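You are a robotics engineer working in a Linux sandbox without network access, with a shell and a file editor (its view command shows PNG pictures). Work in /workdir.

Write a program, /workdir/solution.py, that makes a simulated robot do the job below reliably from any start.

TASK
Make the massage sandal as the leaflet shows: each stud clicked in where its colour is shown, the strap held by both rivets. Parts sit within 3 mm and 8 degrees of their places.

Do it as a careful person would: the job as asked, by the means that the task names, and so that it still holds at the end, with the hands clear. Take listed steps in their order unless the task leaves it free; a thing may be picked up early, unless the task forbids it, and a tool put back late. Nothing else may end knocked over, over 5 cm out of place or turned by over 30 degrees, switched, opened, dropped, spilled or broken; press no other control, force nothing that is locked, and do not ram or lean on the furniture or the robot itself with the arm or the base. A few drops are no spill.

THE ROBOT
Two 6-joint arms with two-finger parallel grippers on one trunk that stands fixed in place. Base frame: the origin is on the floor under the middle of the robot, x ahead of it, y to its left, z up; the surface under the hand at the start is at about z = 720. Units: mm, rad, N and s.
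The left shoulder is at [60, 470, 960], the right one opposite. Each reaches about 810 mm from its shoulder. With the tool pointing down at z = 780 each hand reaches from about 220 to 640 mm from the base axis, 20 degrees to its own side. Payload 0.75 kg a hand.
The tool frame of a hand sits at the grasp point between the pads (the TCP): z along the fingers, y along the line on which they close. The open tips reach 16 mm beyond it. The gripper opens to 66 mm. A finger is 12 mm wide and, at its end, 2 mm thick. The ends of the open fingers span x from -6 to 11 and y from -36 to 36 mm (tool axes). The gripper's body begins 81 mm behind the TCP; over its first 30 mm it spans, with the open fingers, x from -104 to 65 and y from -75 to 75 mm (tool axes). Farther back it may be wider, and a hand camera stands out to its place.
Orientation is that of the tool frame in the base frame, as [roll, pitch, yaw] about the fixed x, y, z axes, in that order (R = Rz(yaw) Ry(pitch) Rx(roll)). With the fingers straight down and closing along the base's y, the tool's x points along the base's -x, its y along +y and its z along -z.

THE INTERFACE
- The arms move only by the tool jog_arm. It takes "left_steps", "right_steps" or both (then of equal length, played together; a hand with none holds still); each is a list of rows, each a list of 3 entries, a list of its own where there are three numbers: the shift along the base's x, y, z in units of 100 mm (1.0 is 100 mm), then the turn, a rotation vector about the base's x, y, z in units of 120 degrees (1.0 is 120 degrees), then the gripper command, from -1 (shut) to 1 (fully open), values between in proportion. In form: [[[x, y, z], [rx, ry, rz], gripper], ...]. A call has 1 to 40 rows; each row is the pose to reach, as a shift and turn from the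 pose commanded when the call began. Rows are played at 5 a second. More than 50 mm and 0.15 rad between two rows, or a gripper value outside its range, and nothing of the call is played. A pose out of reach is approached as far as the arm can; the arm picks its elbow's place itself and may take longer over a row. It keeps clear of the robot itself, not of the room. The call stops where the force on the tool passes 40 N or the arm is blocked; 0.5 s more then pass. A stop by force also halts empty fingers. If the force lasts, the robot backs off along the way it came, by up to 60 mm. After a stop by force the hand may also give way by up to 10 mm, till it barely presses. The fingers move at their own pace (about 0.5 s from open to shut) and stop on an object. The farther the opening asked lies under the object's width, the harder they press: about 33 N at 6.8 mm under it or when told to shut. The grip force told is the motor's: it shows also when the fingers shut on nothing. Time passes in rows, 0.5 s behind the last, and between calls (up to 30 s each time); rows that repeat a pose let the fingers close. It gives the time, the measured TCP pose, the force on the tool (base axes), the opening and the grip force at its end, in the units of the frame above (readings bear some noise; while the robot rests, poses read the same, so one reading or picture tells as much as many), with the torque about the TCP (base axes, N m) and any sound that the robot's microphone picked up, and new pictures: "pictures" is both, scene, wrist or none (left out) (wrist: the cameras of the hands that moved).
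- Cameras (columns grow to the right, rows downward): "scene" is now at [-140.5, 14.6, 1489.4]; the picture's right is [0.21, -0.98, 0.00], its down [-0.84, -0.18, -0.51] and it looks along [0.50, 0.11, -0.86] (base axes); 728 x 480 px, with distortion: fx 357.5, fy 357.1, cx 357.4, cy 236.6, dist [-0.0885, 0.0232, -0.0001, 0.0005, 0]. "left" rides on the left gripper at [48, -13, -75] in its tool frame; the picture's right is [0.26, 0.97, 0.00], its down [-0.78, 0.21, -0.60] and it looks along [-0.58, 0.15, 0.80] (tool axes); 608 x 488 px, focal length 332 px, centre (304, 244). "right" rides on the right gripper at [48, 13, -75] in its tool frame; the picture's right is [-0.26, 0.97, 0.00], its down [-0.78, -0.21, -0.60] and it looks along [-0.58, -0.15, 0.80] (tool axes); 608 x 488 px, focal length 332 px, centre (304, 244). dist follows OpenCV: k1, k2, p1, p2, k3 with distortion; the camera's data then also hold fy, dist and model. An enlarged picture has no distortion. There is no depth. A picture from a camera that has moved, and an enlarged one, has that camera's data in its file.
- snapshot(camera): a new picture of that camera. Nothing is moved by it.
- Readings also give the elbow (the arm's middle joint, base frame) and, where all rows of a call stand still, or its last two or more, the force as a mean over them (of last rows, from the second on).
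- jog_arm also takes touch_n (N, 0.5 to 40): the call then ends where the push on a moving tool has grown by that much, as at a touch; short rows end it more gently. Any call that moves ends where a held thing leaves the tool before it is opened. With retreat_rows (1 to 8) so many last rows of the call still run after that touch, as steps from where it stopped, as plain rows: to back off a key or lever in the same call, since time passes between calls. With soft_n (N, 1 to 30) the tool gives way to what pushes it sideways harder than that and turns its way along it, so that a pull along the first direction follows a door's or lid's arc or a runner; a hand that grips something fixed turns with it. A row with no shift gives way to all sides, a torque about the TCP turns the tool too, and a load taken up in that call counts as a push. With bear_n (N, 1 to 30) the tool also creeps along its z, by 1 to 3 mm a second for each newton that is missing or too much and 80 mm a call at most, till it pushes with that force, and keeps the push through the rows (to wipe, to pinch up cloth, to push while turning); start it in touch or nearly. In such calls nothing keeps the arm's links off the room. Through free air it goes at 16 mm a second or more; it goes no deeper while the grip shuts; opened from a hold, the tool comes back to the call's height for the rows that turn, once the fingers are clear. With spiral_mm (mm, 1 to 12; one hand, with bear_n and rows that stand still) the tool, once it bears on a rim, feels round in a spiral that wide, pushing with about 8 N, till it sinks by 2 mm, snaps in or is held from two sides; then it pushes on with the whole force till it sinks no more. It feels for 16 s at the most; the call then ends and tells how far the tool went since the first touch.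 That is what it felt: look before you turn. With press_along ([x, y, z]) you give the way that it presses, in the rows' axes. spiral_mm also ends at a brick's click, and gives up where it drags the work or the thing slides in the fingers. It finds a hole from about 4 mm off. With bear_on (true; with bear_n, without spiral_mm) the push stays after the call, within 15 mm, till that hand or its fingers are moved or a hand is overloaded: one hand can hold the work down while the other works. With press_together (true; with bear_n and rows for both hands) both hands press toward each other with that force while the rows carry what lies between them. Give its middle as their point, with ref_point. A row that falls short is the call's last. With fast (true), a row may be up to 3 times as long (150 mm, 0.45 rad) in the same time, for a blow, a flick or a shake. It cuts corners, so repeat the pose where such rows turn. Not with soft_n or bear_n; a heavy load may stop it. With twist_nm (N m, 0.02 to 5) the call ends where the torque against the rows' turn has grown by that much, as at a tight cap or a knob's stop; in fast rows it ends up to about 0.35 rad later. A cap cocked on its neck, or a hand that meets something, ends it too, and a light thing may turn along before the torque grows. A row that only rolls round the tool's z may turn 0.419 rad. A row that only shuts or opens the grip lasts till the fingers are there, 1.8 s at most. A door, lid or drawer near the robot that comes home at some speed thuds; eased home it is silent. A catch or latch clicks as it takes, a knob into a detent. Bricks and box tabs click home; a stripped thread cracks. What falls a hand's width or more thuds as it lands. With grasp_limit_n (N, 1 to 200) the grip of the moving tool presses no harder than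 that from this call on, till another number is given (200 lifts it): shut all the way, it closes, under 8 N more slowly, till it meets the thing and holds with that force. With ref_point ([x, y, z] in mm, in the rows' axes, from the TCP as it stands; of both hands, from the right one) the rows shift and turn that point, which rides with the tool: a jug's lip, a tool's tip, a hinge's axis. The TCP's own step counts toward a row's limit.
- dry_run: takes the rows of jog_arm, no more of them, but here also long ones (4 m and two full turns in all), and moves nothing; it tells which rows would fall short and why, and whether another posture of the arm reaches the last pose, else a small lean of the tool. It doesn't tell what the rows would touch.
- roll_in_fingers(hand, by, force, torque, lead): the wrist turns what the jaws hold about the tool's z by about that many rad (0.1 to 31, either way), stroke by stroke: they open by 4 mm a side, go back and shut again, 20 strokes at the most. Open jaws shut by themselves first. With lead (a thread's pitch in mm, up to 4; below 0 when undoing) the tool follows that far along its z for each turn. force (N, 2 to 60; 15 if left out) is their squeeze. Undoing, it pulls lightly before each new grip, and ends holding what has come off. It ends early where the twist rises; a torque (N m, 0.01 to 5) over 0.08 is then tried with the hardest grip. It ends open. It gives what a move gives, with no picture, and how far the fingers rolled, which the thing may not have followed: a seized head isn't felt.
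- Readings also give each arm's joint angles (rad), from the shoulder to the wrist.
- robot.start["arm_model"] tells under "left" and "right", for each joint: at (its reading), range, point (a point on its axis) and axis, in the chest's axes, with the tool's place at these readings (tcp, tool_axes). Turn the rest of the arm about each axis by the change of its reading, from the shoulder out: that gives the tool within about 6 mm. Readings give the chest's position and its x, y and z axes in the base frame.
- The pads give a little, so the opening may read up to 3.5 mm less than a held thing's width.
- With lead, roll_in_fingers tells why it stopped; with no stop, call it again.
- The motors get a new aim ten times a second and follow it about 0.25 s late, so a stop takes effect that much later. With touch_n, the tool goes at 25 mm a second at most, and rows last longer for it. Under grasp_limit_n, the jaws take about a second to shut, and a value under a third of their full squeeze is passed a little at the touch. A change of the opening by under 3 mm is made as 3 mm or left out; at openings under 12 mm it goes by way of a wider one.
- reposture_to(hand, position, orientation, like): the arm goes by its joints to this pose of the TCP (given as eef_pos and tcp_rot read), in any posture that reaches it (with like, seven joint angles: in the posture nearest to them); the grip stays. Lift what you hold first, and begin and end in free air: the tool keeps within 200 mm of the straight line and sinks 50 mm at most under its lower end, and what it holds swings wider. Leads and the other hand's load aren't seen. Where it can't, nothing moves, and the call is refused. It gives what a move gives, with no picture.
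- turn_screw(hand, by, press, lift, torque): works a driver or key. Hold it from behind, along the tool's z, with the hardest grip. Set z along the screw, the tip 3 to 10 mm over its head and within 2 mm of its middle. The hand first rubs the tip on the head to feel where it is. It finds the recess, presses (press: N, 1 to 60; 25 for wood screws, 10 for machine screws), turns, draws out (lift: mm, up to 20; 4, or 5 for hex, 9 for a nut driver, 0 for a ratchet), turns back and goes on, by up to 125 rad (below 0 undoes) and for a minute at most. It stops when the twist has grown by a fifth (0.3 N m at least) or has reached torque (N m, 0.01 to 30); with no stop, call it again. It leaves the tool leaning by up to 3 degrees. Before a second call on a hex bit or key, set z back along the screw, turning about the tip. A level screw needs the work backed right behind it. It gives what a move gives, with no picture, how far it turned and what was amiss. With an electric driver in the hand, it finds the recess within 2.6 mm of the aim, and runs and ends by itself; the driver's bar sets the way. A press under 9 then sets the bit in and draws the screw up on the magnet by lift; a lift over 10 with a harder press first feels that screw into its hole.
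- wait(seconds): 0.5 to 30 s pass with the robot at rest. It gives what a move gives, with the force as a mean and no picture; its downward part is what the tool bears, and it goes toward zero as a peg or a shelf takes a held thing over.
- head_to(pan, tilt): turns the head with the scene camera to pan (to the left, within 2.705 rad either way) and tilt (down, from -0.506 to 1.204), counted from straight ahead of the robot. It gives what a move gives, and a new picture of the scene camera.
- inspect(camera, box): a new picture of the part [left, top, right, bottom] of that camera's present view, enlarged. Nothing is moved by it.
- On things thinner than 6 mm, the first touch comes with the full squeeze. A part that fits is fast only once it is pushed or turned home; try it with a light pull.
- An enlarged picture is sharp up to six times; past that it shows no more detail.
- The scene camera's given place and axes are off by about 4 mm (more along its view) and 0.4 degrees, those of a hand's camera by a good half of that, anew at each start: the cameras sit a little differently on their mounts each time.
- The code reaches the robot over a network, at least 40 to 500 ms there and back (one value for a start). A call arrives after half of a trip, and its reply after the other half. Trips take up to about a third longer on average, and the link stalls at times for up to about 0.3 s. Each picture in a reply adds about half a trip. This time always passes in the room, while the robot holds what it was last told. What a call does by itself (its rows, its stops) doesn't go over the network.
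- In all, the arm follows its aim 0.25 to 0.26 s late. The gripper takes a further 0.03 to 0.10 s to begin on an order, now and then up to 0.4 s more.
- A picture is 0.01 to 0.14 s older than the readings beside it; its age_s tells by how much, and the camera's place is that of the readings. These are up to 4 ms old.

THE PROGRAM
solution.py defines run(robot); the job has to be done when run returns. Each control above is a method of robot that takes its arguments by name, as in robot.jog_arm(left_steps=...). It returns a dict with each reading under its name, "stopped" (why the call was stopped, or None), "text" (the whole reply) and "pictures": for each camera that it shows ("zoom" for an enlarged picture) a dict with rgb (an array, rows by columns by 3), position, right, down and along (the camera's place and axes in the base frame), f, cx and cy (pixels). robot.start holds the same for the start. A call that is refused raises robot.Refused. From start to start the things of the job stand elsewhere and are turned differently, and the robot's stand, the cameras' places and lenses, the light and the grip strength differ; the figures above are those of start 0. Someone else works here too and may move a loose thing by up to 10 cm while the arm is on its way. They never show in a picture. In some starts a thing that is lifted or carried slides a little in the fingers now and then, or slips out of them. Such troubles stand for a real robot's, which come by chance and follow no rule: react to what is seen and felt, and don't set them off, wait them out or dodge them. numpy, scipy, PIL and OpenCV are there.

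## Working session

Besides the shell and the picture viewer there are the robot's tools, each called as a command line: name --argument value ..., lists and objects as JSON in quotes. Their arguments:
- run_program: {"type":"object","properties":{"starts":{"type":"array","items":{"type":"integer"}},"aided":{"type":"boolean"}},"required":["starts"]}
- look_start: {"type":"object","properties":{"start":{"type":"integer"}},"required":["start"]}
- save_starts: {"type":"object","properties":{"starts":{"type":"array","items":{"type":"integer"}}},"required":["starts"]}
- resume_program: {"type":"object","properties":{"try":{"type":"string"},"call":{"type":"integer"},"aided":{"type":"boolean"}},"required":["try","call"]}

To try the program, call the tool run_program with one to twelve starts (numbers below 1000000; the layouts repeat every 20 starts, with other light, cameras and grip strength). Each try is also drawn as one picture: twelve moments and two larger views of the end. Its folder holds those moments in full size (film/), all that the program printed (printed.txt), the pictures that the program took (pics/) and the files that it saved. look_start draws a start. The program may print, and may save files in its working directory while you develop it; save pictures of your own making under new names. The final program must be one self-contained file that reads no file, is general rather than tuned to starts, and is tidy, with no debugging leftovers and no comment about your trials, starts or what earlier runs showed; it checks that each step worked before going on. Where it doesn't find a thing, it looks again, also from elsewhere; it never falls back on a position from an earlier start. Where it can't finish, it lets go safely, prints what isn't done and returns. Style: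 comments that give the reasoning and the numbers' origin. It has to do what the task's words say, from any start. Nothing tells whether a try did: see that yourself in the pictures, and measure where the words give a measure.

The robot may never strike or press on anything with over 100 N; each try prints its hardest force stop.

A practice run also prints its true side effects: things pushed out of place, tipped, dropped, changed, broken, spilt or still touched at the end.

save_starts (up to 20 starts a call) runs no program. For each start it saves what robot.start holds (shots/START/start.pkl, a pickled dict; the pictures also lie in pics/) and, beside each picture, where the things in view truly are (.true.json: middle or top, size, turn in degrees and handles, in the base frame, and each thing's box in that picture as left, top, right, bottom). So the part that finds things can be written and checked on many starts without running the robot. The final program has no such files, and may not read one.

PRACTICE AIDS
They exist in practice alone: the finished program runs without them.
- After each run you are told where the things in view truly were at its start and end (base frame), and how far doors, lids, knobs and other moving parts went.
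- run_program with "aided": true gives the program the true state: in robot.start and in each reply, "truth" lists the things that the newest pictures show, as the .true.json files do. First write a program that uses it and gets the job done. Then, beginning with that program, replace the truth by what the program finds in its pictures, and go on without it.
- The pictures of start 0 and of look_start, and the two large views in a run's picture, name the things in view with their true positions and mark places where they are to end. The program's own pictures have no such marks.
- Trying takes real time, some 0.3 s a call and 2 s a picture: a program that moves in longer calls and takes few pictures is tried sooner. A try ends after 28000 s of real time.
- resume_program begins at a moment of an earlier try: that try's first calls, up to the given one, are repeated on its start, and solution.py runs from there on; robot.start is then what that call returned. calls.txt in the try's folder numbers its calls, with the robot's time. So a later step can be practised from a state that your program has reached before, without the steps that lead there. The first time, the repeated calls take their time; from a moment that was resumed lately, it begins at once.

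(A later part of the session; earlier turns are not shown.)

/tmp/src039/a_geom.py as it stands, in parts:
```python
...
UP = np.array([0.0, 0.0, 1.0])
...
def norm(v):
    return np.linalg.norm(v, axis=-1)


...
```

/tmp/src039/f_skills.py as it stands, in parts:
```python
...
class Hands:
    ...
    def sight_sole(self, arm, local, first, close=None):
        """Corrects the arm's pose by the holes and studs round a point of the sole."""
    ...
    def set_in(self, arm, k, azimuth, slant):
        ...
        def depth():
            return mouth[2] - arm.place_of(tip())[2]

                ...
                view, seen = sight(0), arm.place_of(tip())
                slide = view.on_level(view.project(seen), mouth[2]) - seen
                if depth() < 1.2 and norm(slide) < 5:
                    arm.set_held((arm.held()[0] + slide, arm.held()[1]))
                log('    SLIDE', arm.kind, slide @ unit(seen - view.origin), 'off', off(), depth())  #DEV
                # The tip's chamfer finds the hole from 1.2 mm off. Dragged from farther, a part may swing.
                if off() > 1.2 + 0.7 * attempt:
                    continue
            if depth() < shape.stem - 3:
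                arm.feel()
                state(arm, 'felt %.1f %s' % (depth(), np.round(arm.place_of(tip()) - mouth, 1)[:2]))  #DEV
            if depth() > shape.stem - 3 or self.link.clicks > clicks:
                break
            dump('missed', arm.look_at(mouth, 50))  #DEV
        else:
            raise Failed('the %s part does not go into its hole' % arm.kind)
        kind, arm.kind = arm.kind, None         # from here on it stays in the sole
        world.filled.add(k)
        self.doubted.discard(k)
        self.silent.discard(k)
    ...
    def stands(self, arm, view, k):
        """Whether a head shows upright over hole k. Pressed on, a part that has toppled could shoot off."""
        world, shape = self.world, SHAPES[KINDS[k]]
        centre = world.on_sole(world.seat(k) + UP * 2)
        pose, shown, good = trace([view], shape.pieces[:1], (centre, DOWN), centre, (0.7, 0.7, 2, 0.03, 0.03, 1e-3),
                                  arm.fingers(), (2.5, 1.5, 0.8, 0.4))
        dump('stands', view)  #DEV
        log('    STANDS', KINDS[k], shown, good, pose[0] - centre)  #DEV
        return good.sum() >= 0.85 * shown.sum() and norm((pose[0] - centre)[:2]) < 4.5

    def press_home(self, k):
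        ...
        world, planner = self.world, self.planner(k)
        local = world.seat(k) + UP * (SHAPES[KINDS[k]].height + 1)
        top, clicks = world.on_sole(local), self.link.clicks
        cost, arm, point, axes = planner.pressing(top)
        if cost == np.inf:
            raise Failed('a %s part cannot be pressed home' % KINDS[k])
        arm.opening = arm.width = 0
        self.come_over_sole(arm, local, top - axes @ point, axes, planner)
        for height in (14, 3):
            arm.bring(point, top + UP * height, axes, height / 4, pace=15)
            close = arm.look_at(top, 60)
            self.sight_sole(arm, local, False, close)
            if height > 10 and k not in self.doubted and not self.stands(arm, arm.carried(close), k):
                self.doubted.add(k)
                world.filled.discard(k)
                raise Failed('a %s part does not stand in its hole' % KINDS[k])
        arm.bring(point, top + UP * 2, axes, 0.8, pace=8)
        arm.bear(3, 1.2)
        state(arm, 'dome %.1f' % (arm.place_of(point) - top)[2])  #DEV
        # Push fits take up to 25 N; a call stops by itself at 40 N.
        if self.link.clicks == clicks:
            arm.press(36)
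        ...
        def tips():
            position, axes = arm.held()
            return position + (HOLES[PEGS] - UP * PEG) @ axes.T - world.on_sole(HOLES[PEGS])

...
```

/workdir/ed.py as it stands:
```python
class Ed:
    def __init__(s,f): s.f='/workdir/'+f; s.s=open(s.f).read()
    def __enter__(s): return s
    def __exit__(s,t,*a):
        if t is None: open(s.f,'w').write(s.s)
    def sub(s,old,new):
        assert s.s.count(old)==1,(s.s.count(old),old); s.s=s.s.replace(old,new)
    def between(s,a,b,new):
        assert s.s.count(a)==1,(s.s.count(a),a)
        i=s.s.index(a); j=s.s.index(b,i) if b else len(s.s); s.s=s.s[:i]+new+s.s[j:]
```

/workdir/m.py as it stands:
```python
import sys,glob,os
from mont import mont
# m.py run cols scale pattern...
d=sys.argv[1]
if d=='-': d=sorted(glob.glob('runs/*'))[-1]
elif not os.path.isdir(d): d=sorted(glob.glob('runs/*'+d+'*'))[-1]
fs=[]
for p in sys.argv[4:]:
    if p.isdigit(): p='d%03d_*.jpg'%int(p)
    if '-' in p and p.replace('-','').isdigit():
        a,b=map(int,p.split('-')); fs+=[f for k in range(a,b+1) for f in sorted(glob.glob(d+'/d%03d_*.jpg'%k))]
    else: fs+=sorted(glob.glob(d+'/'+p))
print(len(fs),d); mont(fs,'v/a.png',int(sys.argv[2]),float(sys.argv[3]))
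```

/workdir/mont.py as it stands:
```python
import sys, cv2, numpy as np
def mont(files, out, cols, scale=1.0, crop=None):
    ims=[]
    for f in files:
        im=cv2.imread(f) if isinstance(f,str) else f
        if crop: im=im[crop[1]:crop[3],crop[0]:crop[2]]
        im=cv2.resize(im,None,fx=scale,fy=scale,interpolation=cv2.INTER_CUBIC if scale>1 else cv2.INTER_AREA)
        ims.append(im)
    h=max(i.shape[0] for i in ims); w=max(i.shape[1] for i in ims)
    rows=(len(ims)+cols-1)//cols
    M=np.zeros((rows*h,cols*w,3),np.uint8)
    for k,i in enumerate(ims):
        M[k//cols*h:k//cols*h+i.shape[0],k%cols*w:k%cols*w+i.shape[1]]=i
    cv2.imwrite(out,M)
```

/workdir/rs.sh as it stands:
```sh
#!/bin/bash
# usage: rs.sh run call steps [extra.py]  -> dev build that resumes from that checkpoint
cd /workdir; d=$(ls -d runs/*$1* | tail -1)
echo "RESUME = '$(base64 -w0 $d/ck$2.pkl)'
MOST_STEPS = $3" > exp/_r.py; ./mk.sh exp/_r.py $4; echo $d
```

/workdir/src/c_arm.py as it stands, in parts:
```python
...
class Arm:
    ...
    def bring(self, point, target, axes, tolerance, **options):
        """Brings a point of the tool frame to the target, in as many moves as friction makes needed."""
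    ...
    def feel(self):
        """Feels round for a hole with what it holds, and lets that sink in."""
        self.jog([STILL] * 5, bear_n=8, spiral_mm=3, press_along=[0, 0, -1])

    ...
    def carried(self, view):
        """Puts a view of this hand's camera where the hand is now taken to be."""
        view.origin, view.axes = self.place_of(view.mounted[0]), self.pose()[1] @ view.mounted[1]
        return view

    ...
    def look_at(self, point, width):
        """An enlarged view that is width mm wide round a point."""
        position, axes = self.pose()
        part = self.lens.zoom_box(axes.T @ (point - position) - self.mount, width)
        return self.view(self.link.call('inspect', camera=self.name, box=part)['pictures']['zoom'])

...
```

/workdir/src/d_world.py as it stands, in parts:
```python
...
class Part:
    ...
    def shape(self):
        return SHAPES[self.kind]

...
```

```bash
cd /workdir; cat > /tmp/p1.py <<'E'
from ed import Ed
with Ed('src/f_skills.py') as e:
    e.sub("""            if depth() < shape.stem - 3:
                arm.feel()""","""            # The last third of a stem may go in only under pressure.
            if depth() < 0.6 * shape.stem:
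                arm.feel()""")
    e.sub("if depth() > shape.stem - 3 or self.link.clicks > clicks:","if depth() > 0.6 * shape.stem or self.link.clicks > clicks:")
    e.sub("return good.sum() >= 0.85 * shown.sum() and","return good.sum() >= max(0.85 * shown.sum(), 15) and")
    e.between("        for height in (14, 3):\n            arm.bring(point, top + UP * height","                self.doubted.add(k)","""        # Drawn back along the fingers, the camera sees past their tips.
        for way in (axes[:, 2] * -28, UP * 4):
            arm.bring(point, top + way, axes, norm(way) / 4, pace=15)
            close = arm.look_at(top, 60)
            self.sight_sole(arm, local, False, close)
            if way[2] > 10 and k not in self.doubted and not self.stands(arm, arm.carried(close), k):
""")
E
PYTHONPATH=. python3 /tmp/p1.py; ./rs.sh 039_start47 976 2
```

```text
runs/039_start47
```

resume_program --try "039_start47" --call 976 --aided true

```text
start 47: the program ran to its end; ended at 1861 s after 38 calls; force stops 0; side effects: none; picture: runs/041_start47/film.png
truly, at the start (base frame, mm): wooden sandal sole middle [541.0, -145.0, 742.0], turned -131.0 degrees; black sandal strap middle [321.0, -125.0, 763.0], turned -143.0 degrees; large red massage stud middle [417.0, 39.0, 740.0], turned 0.0 degrees; medium yellow massage stud middle [340.0, 168.0, 738.0], turned -114.0 degrees; small blue massage stud middle [420.0, -310.0, 746.0], turned -90.0 degrees; large red massage stud middle [517.0, -311.0, 741.0], turned 73.0 degrees; medium yellow massage stud middle [513.0, 135.0, 738.0], turned -65.0 degrees; small blue massage stud middle [377.0, 20.0, 736.0], turned -60.0 degrees; medium yellow massage stud middle [464.0, -396.0, 738.0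], turned -86.0 degrees; large red massage stud middle [519.0, 182.0, 741.0], turned -91.0 degrees; medium yellow massage stud middle [420.0, -360.0, 746.0], turned -90.0 degrees; small blue massage stud middle [420.0, 160.0, 746.0], turned -90.0 degrees; brass rivet middle [311.0, -326.0, 736.0], turned -56.0 degrees; brass rivet middle [391.0, -399.0, 736.0], turned -8.0 degrees; grey work board middle [410.0, -100.0, 732.0], turned -90.0 degrees
truly, at the end (base frame, mm): wooden sandal sole middle [339.0, -93.0, 742.0], turned -104.0 degrees; black sandal strap middle [330.0, -116.0, 780.0], turned -104.0 degrees; large red massage stud middle [365.0, 14.0, 756.0], turned -89.0 degrees; medium yellow massage stud middle [328.0, -48.0, 756.0], turned 132.0 degrees; small blue massage stud middle [336.0, -90.0, 755.0], turned -1.0 degrees; large red massage stud middle [342.0, -179.0, 756.0], turned 91.0 degrees; medium yellow massage stud middle [302.0, -167.0, 756.0], turned 154.0 degrees; small blue massage stud middle [339.0, -12.0, 755.0], turned -137.0 degrees; large red massage stud middle [364.0, -55.0, 756.0], turned -131.0 degrees; medium yellow massage stud middle [375.0, -21.0, 756.0], turned -176.0 degrees; small blue massage stud middle [317.0, -205.0, 755.0], turned 38.0 degrees; brass rivet middle [374.0, -95.0, 764.0], turned 19.0 degrees; brass rivet middle [300.0, -79.0, 756.0], turned 108.0 degrees
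Did not work: a brass part does not stand in its hole
Not done: 1 brass part(s) not clicked in
```

```bash
cd /workdir; grep -E "step at|STANDS|FAILED|tow|sole cost|examine|^parts" runs/041_start47/log.txt | cut -c1-170;  awk '/step at call 1002/,/step at call 1050/' runs/039_start47/log.txt | grep -E "step at|STANDS|FAILED|tow|sole cost|examine|^parts|PICK" | cut -c1-170; python3 m.py runs/041_start47 2 0.7 $(grep -oE "d[0-9]+ stands" runs/041_start47/log.txt | grep -oE "[0-9]+")
```

```text
--- step at call 976 t 1783.6 cpu 1.62
parts [] filled {0, 1, 2, 3, 4, 5, 6, 7, 8, 9, 10, 11}
    STANDS brass [36.0] [13.0] [0.49, 2.38, 2.83]
FAILED a brass part does not stand in its hole
--- step at call 991 t 1810.9 cpu 3.38
parts [('br', 431, -157, 739)] filled {0, 1, 2, 3, 4, 5, 6, 7, 8, 9, 11}
sole cost [6.2]
tow? () [(9.8, 'left', 0), (10.1, 'right', 0), (9.0, 'left', 1), (10.3, 'right', 1), (9.9, 'left', 2), (10.2, 'right', 2), (8.7, 'left', 3), (10.4, 'right', 3), (9.9, 'le
    towed [-103.8, -103.6] 0
--- step at call 1002 t 1828.1 cpu 145.46
parts [('br', 477, -250, 739)] filled {0, 1, 2, 3, 4, 5, 6, 7, 8, 9, 11}
sole cost [2.17]
tow? () [(1.1, 'left', 0), (1.4, 'right', 0), (0.4, 'left', 1), (1.5, 'right', 1), (1.3, 'left', 2), (1.6, 'right', 2), (-0.2, 'left', 3), (1.5, 'right', 3), (1.1, 'left'
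    towed [-110.1, -113.9] 0
--- step at call 1024 t 1868.8 cpu 149.16
parts [('br', 477, -250, 739)] filled {0, 1, 2, 3, 4, 5, 6, 7, 8, 9, 11}
sole cost [0.52]
    d367 examine brass 0.62
examine brass 0.62 [476.5, -253.3, 736.0] [-0.9, -0.43, -0.0] 730.0 seen-off [1.7, -6.3, -2.3] ([473.0, -248.0, 736.0], 112.0, 90)
PICK right brass [476.5, -253.3, 736.0] [-0.9, -0.43, -0.0] tool [0.0, 0.0, -1.0] angle 90.0 width 12 25
--- step at call 1050 t 1919.8 cpu 152.78
1 runs/041_start47
```

View /workdir/v/a.png

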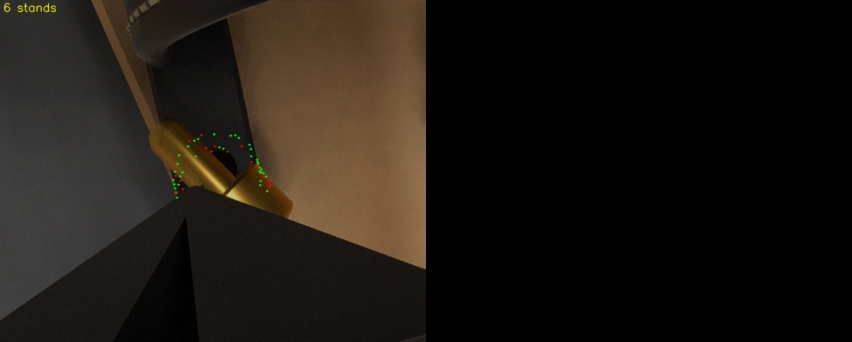

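```bash
cd /workdir && ls && cat mk.sh final.sh && wc -l src/* && cat exp/full.py
```

```text
__pycache__
bad.py
depths.py
dev.py
ed.py
exp
final.sh
holds.py
lay.py
lib.py
m.py
mk.sh
mk_strapset.py
mont.py
pics
plot.py
rs.sh
runs
seg.sh
shots
sm.py
sm.sh
solution.py
src
src_old
start0
strapset.pkl
t_a.py
t_b.py
t_b1.py
t_b2.py
t_band.py
t_band2.py
t_body.py
t_c.py
t_cl.py
t_d.py
t_fing.py
t_fr.py
t_fr2.py
t_fr3.py
t_fr4.py
t_fr5.py
t_fr6.py
t_fr7.py
t_fr8.py
t_fr9.py
t_gap.py
t_hold.py
t_id.py
t_id2.py
t_id3.py
t_kp.py
t_late.py
t_out.py
t_plan.py
t_plan2.py
t_plan3.py
t_plan4.py
t_pnp.py
t_prof.py
t_riv.py
t_s.py
t_s1.py
t_s10.py
t_s11.py
t_s12.py
t_s2.py
t_s3.py
t_s4.py
t_s5.py
t_s6.py
t_s7.py
t_s8.py
t_s9.py
t_st.py
t_st2.py
t_st3.py
t_strap.py
t_w2.py
t_wall.py
t_world.py
t_x.py
v
#!/bin/bash
# usage: mk.sh extra.py ...   (dev build)
cd /workdir; cat $(ls src/[a-m]_*.py) src/z_dev.py "$@" > solution.py; python3 -m py_compile solution.py
#!/bin/bash
cd /workdir; cat $(ls src/[a-m]_*.py) | grep -v '#DEV' > ${1:-solution.py}; python3 -m py_compile ${1:-solution.py}; wc -l ${1:-solution.py}
    87 src/a_geom.py
   115 src/a_kit.py
   509 src/b_vision.py
   415 src/c_arm.py
   431 src/d_world.py
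   457 src/e_plan.py
   568 src/f_skills.py
   219 src/g_main.py
    66 src/z_dev.py
  2867 total
MOST_STEPS = 60
```

```bash
cd /workdir && ./final.sh && cat src/g_main.py src/z_dev.py
```

```text
2721 solution.py


# ---------------------------------------------------------------- the job
# Thirteen parts, each laid down anew once or twice on the way, take about 40 steps.
MOST_STEPS, MOST_FAILURES = 90, 12
PANS = (0.0, 0.2, -0.2)


class Job(Hands):
    """Does the leaflet's steps in their order, and looks at the kit anew before each move."""

    def __init__(self, robot):
        super().__init__(robot)
        self.tows = 0

    def work(self):
        idle = 0
        for _ in range(MOST_STEPS):
            checkpoint(self)  #DEV
            if self.is_done() and self.attempt(self.look) and self.is_done():
                break
            clicked, worked = len(self.world.clicked), self.attempt(self.step)
            idle = 0 if len(self.world.clicked) > clicked else idle + 1
            # Steps that work and yet lead to no click for long go round in a circle.
            if worked and idle < 6:
                self.failures = 0
                continue
            self.failures += 1
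            for arm in self.arms:
                self.attempt(self.retreat, arm)
            if self.failures > MOST_FAILURES:
                break
        for arm in self.arms:
            if arm.kind and not self.attempt(self.put_down, arm):
                self.attempt(self.set_down_here, arm)
            self.attempt(self.park, arm)
        self.report()

    @staticmethod
    def attempt(action, *arguments):
        """Whether an action worked. A picture that shows nothing can also leave a fit without data."""
        try:
            action(*arguments)
        except (Failed, ValueError, IndexError, cv2.error) as failure:
            print('Did not work:', failure)
            log('FAILED', failure if isinstance(failure, Failed) else traceback.format_exc())  #DEV
            return False
        return True

    def is_done(self):
        return self.world.clicked == {*STUDS, *RIVETS}

    def report(self):
        world = self.world
        missing = collections.Counter(KINDS[k] for k in (*STUDS, *RIVETS) if k not in world.clicked)
        left = ['%d %s part(s) not clicked in' % (count, kind) for kind, count in missing.items()]
        left += ['a %s part was pressed hard but did not click' % KINDS[k] for k in self.silent & world.clicked]
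        left += ['the strap is not on the sole'] * (not world.strap_seated)
        print('Not done: ' + '; '.join(left) if left else 'Done: ten studs and both rivets have clicked in.')
        log('END', left)  #DEV

    def look(self):
        for arm in self.arms:
            self.park(arm)
            for _ in range(3):
                if arm.calibrated or arm.calibrate():
                    break
                # Its fingers may show better against another ground.
                arm.line(arm.pose()[0] + (40, -60 * arm.side, 0))
            arm.calibrated = True
            self.park(arm)
        # When things keep going wrong, the head looks from another side.
        self.world.aim_head(PANS[self.failures // 2 % 3])
        self.world.survey(self.failures)

    def step(self):
        """Does the next thing to do."""
        world = self.world
        self.look()
        loaded = [arm for arm in self.arms if arm.kind]
        if loaded:
            self.use(loaded[0])
        elif self.strap_in_the_way() and within(world.on_sole(SOLE_EDGE), world.strap[0] + world.strap[1] @ STRAP_MIDDLE) > -20:
            self.fetch_strap()
        elif world.filled - world.clicked:
            self.press_home(min(world.filled - world.clicked))
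        elif world.clicked and self.tows < 5 and self.improve_sole():
            return
        elif not world.studs_in():
            self.fetch(('red', 'yellow', 'blue'))
        elif not world.strap_seated:
            self.fetch_strap()
        else:
            self.fetch(('brass',))

    def strap_in_the_way(self):
        """Whether it is loose on the board."""
        world = self.world
        return (world.strap is not None and not world.strap_seated
                and abs((world.strap[0] - world.board[0]) @ world.board[1][:, 1]) < BOARD_HALF[1])

    def fetch_strap(self):
        """Picks the strap: for the sole once the studs are in, and else to set it aside."""
        planner, strap, cost = self.planner('strap'), self.world.strap, np.inf
        if strap is None:
            raise Failed('the strap is not in sight')
        if self.world.studs_in():
            cost, arm, hold = planner.strap_grasp(strap, False)
        if cost == np.inf:
            cost, arm, hold = planner.strap_grasp(strap, True)
        if cost == np.inf:
            raise Failed('the strap is out of reach')
        log('PICK STRAP', arm.name, cost, hold.load[1][2], hold.width)  #DEV
        self.pick_strap(arm, hold)
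        self.use(arm)

    def best_tow(self, *without):
        """The gain of the best way to tow the sole, and its hole, grasp and pulls."""
        world, plans = self.world, []
        heights = world.heights(('sole', *without))
        for k in world.clicked & set(STUDS):
            grasps = list(self.planner(k, *without).grasps(world.seated_part(k), TILTS[3:8]))
            for arm in self.arms:
                grasp = cheapest(g for g in grasps if g.arm is arm)
                if grasp.cost < np.inf:
                    gain, pulls = plan_tow(world, self.arms, k, grasp, heights)
                    plans.append((gain - 0.3 * grasp.cost, k, grasp, pulls))
        log('tow?', without, [(round(float(p[0]), 1), p[2].arm.name, p[1]) for p in plans])  #DEV
        return max(plans, key=lambda p: p[0], default=(0,))

    def improve_sole(self):
        """Tows the sole to where both arms reach it well, if that gains enough."""
        world = self.world
        place, yaw = complex(*world.sole[0][:2]), azimuth_of(world.sole[1][:, 0])
        log('sole cost', sole_cost(world, self.arms, np.array([place]), np.array([yaw])))  #DEV
        if world.strap_seated and not self.failures or sole_cost(world, self.arms, np.array([place]), np.array([yaw])) < 2:
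            return False
        gain, *plan = self.best_tow()
        if self.strap_in_the_way() and not world.studs_in() and self.best_tow('strap')[0] > gain + 1.5:
            self.fetch_strap()
        elif gain > 1.5:
            self.tows += 1
            self.tow(*plan)
        else:
            return False
        return True

    def fetch(self, kinds):
        """Picks the part that is best taken next, and uses it."""
        world = self.world
        unknown = [part for part in world.parts if part.axis is None and part.failures < 2 + self.failures]
        for part in sorted(unknown, key=lambda part: (not world.on_the_brink(part), part.middle[1])):
            try:
                self.examine(part)
                if world.on_the_brink(part) and not self.failures:      # the others can wait
                    break
            except Failed as failure:
                log('FAILED', failure)  #DEV
                part.failures += 1
        if world.filled - world.clicked:
            return
        options, world.hemmed = [], hemmed_holes(world, self.arms) if world.clicked else set()
        log('hemmed', world.hemmed)  #DEV
        for part in world.parts:
            if part.axis is None or not world.open_holes(part.kind):
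                continue
            urgent = world.on_the_brink(part)
            if part.kind in kinds or urgent:
                planner = self.planner(part)
                grasp = planner.direct(part)
                if grasp.cost > 8 and (world.clicked or self.failures or urgent):
                    relay = planner.relay(part)
                    grasp = cheapest([grasp, relay._replace(cost=relay.cost + 3)])
                # A hand that leans far needs room, so such parts go in while the sole is empty.
                options.append((grasp.cost - 5 * (bool(world.clicked) and part.axis[2] > -0.9) - 30 * urgent, part, grasp))
        log('options', [(o[1].kind[:2], round(float(o[0]), 1)) for o in options])  #DEV
        cost, part, grasp = cheapest(options, (np.inf, None, None))
        if (cost > 14 or self.failures > 2) and self.strap_in_the_way() and (world.clicked or cost == np.inf):
            return self.fetch_strap()
        world.stranded = cost == np.inf
        if world.stranded:
            world.parts = []        # one may have been taken for something else, so all are examined anew
            raise Failed('no part that is still needed can be taken')
        log('PICK', grasp.arm.name, part.kind, part.centre, part.axis, 'tool', grasp.axes[:, 2], 'angle', np.degrees(hold_angle(grasp.axes, part.axis)), 'width', grasp.width, grasp.opening)  #DEV
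        self.pick(part, grasp)
        self.use(grasp.arm)

    def use(self, arm):
        """Sets what the hand holds in its place, or else puts it down so that it can be taken better."""
        world, planner = self.world, self.planner(arm.kind)
        arm.tries += 1
        if arm.tries < 4 and arm.kind == 'strap':
            if world.studs_in() and arm.width > 30 and planner.strap_cost(arm, world.sole, arm.load) < np.inf:
                return self.seat_strap(arm)
        elif arm.tries < 4 and held_to_set_in(arm) and (arm.kind != 'brass' or world.strap_seated):
            # A stem has play for 3 degrees in its hole, which helps at the edge of the arm's reach.
            for slant in (0, 0.06, -0.06):
                cost, k, azimuth = planner.setting(arm, arm.kind, hold_angle(np.eye(3), arm.load[1][:, 2]) + slant)
                log('USE', arm.kind, np.degrees(hold_angle(np.eye(3), arm.load[1][:, 2])), cost, k, azimuth)  #DEV
                if cost < 14 or cost < self.laying(arm)[0] + 3:
                    return self.set_in(arm, k, azimuth, slant)
        self.put_down(arm)

    def laying(self, arm):
        return self.planner().laying(arm, arm.kind, arm.load[0], arm.load[1][:, 2], arm.width + 10, self.picked)

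    def put_down(self, arm):
        if arm.kind == 'strap':
            cost, pose = self.planner('strap').strap_aside(arm, arm.load)
        else:
            cost, *pose = self.laying(arm)
        if cost == np.inf:
            raise Failed('there is no place for the %s' % arm.kind)
        log('LAY', arm.kind, cost, pose[0], pose[1] @ arm.load[1][:, 2], pose[1][:, 2])  #DEV
        self.put_strap(arm, pose) if arm.kind == 'strap' else self.lay(arm, *pose)


def run(robot):
    Job(robot).work()


# ---- development only
import pickle, time, json, traceback
LOG = open('log.txt', 'w')
JLOG = open('joints.txt', 'w')
def fmt(x):
    if isinstance(x, np.ndarray): return np.round(x.astype(float), 1 if np.abs(x).max(initial=0) > 3 else 2).tolist()
    if isinstance(x, (float, np.floating)): return round(float(x), 2)
    return x
def log(*a): print(*[fmt(x) for x in a], file=LOG, flush=True)
COUNT = [0]
def dump(tag, view, hulls=(), dots=()):
    COUNT[0] += 1
    im = np.ascontiguousarray(view.rgb[..., ::-1].astype(np.uint8))
    for p in hulls:
        if view.depth(p).min() > 5: cv2.polylines(im, [np.int32(Hull(view, p).corners * 16)], True, (255, 255, 255), 1, cv2.LINE_AA, 4)
    for d in dots: cv2.circle(im, tuple(np.int32(np.array(d[:2]) * 16).tolist()), int(16 * (d[2] if len(d) > 2 else 1.5)), (255, 0, 255), 1, cv2.LINE_AA, 4)
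    for es, gs in getattr(view, 'traced', {}).values():
        for e, g in zip(es, gs): cv2.circle(im, tuple(np.int32(e * 16).tolist()), 16, (0, 255, 0) if g else (0, 0, 255), -1, cv2.LINE_AA, 4)
    cv2.putText(im, '%d %s' % (COUNT[0], tag), (4, 16), 0, .55, (0, 255, 255), 1, cv2.LINE_AA)
    cv2.imwrite('d%03d_%s.jpg' % (COUNT[0], tag.split()[0]), im); log('    d%d' % COUNT[0], tag)
def state(arm, tag):
    r = arm.link.last; P, R = arm.pose()
    txt = [l for l in r.get('text', '').split('\n') if l and not l.startswith(('left', 'right', 'chest', 'head', 't:', 'the right tool went', 'the left tool went', 'stops so far'))]
    log('  [%s]' % tag, r['t'], P, 'F', arm.read('force'), 'w', arm.read('grip_width'), (r.get('stopped') or '')[:90], ' | '.join(txt)[:120])
def truth(link, name, near):
    T = [t for t in link.last.get('truth', []) if name in t['name']]
    if T:
        t = min(T, key=lambda t: norm(np.array(t['centre']) - near)); return t['centre'], t['yaw'], t['tilt']
def freeze(x):
    if isinstance(x, (Link, Arm)) and freeze.depth > 0: return ('REF', getattr(x, 'name', 'link'))
    if isinstance(x, View): return ('OBJ', 'View', {k: v for k, v in x.__dict__.items() if k in ('f', 'centre', 'size', 'origin', 'axes')})
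    if type(x).__module__ == Part.__module__ and hasattr(x, '__dict__'):
        freeze.depth += 1; d = {k: freeze(v) for k, v in x.__dict__.items()}; freeze.depth -= 1
        return ('OBJ', type(x).__name__, d)
    return [freeze(v) for v in x] if isinstance(x, list) else x
freeze.depth = 0
def thaw(x, refs):
    if isinstance(x, tuple) and len(x) and isinstance(x[0], str) and x[0] == 'REF': return refs[x[1]]
    if isinstance(x, tuple) and len(x) and isinstance(x[0], str) and x[0] == 'OBJ':
        o = object.__new__(globals()[x[1]]); o.__dict__.update({k: thaw(v, refs) for k, v in x[2].items()}); return o
    return [thaw(v, refs) for v in x] if isinstance(x, list) else x
CALLS = [0]
def checkpoint(job):
    last = {k: v for k, v in job.link.last.items() if k not in ('pictures', 'truth')}
    pickle.dump((CALLS[0], last, job.link.clicks, freeze(job), [freeze(a) for a in job.arms]), open('ck%d.pkl' % CALLS[0], 'wb'))
    log('--- step at call', CALLS[0], 't', job.link.last['t'], 'cpu', time.process_time())
RESUME = None
def restored(robot):
    import base64
    CALLS[0], last, clicks, j, arms = pickle.loads(base64.b64decode(RESUME))
    robot.start = {**last, **robot.start}
    job = Job(robot); job.link.clicks = clicks
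    refs = {'link': job.link, **{a.name: a for a in job.arms}}
    for a, f in zip(job.arms, arms): a.__dict__.update(thaw(f, refs).__dict__)
    old = thaw(j, refs).__dict__; job.world.__dict__.update(old.pop('world').__dict__); job.__dict__.update(old)
    parts, job.world.parts = job.world.parts, []
    for p in parts:
        q = Part(p.kind, p.middle, p.ray, p.level); q.__dict__.update(p.__dict__); job.world.parts.append(q)
    return job

def run(robot):
    job = restored(robot) if RESUME else Job(robot)
    try: job.work()
    except Exception: log('CRASH', traceback.format_exc())
```

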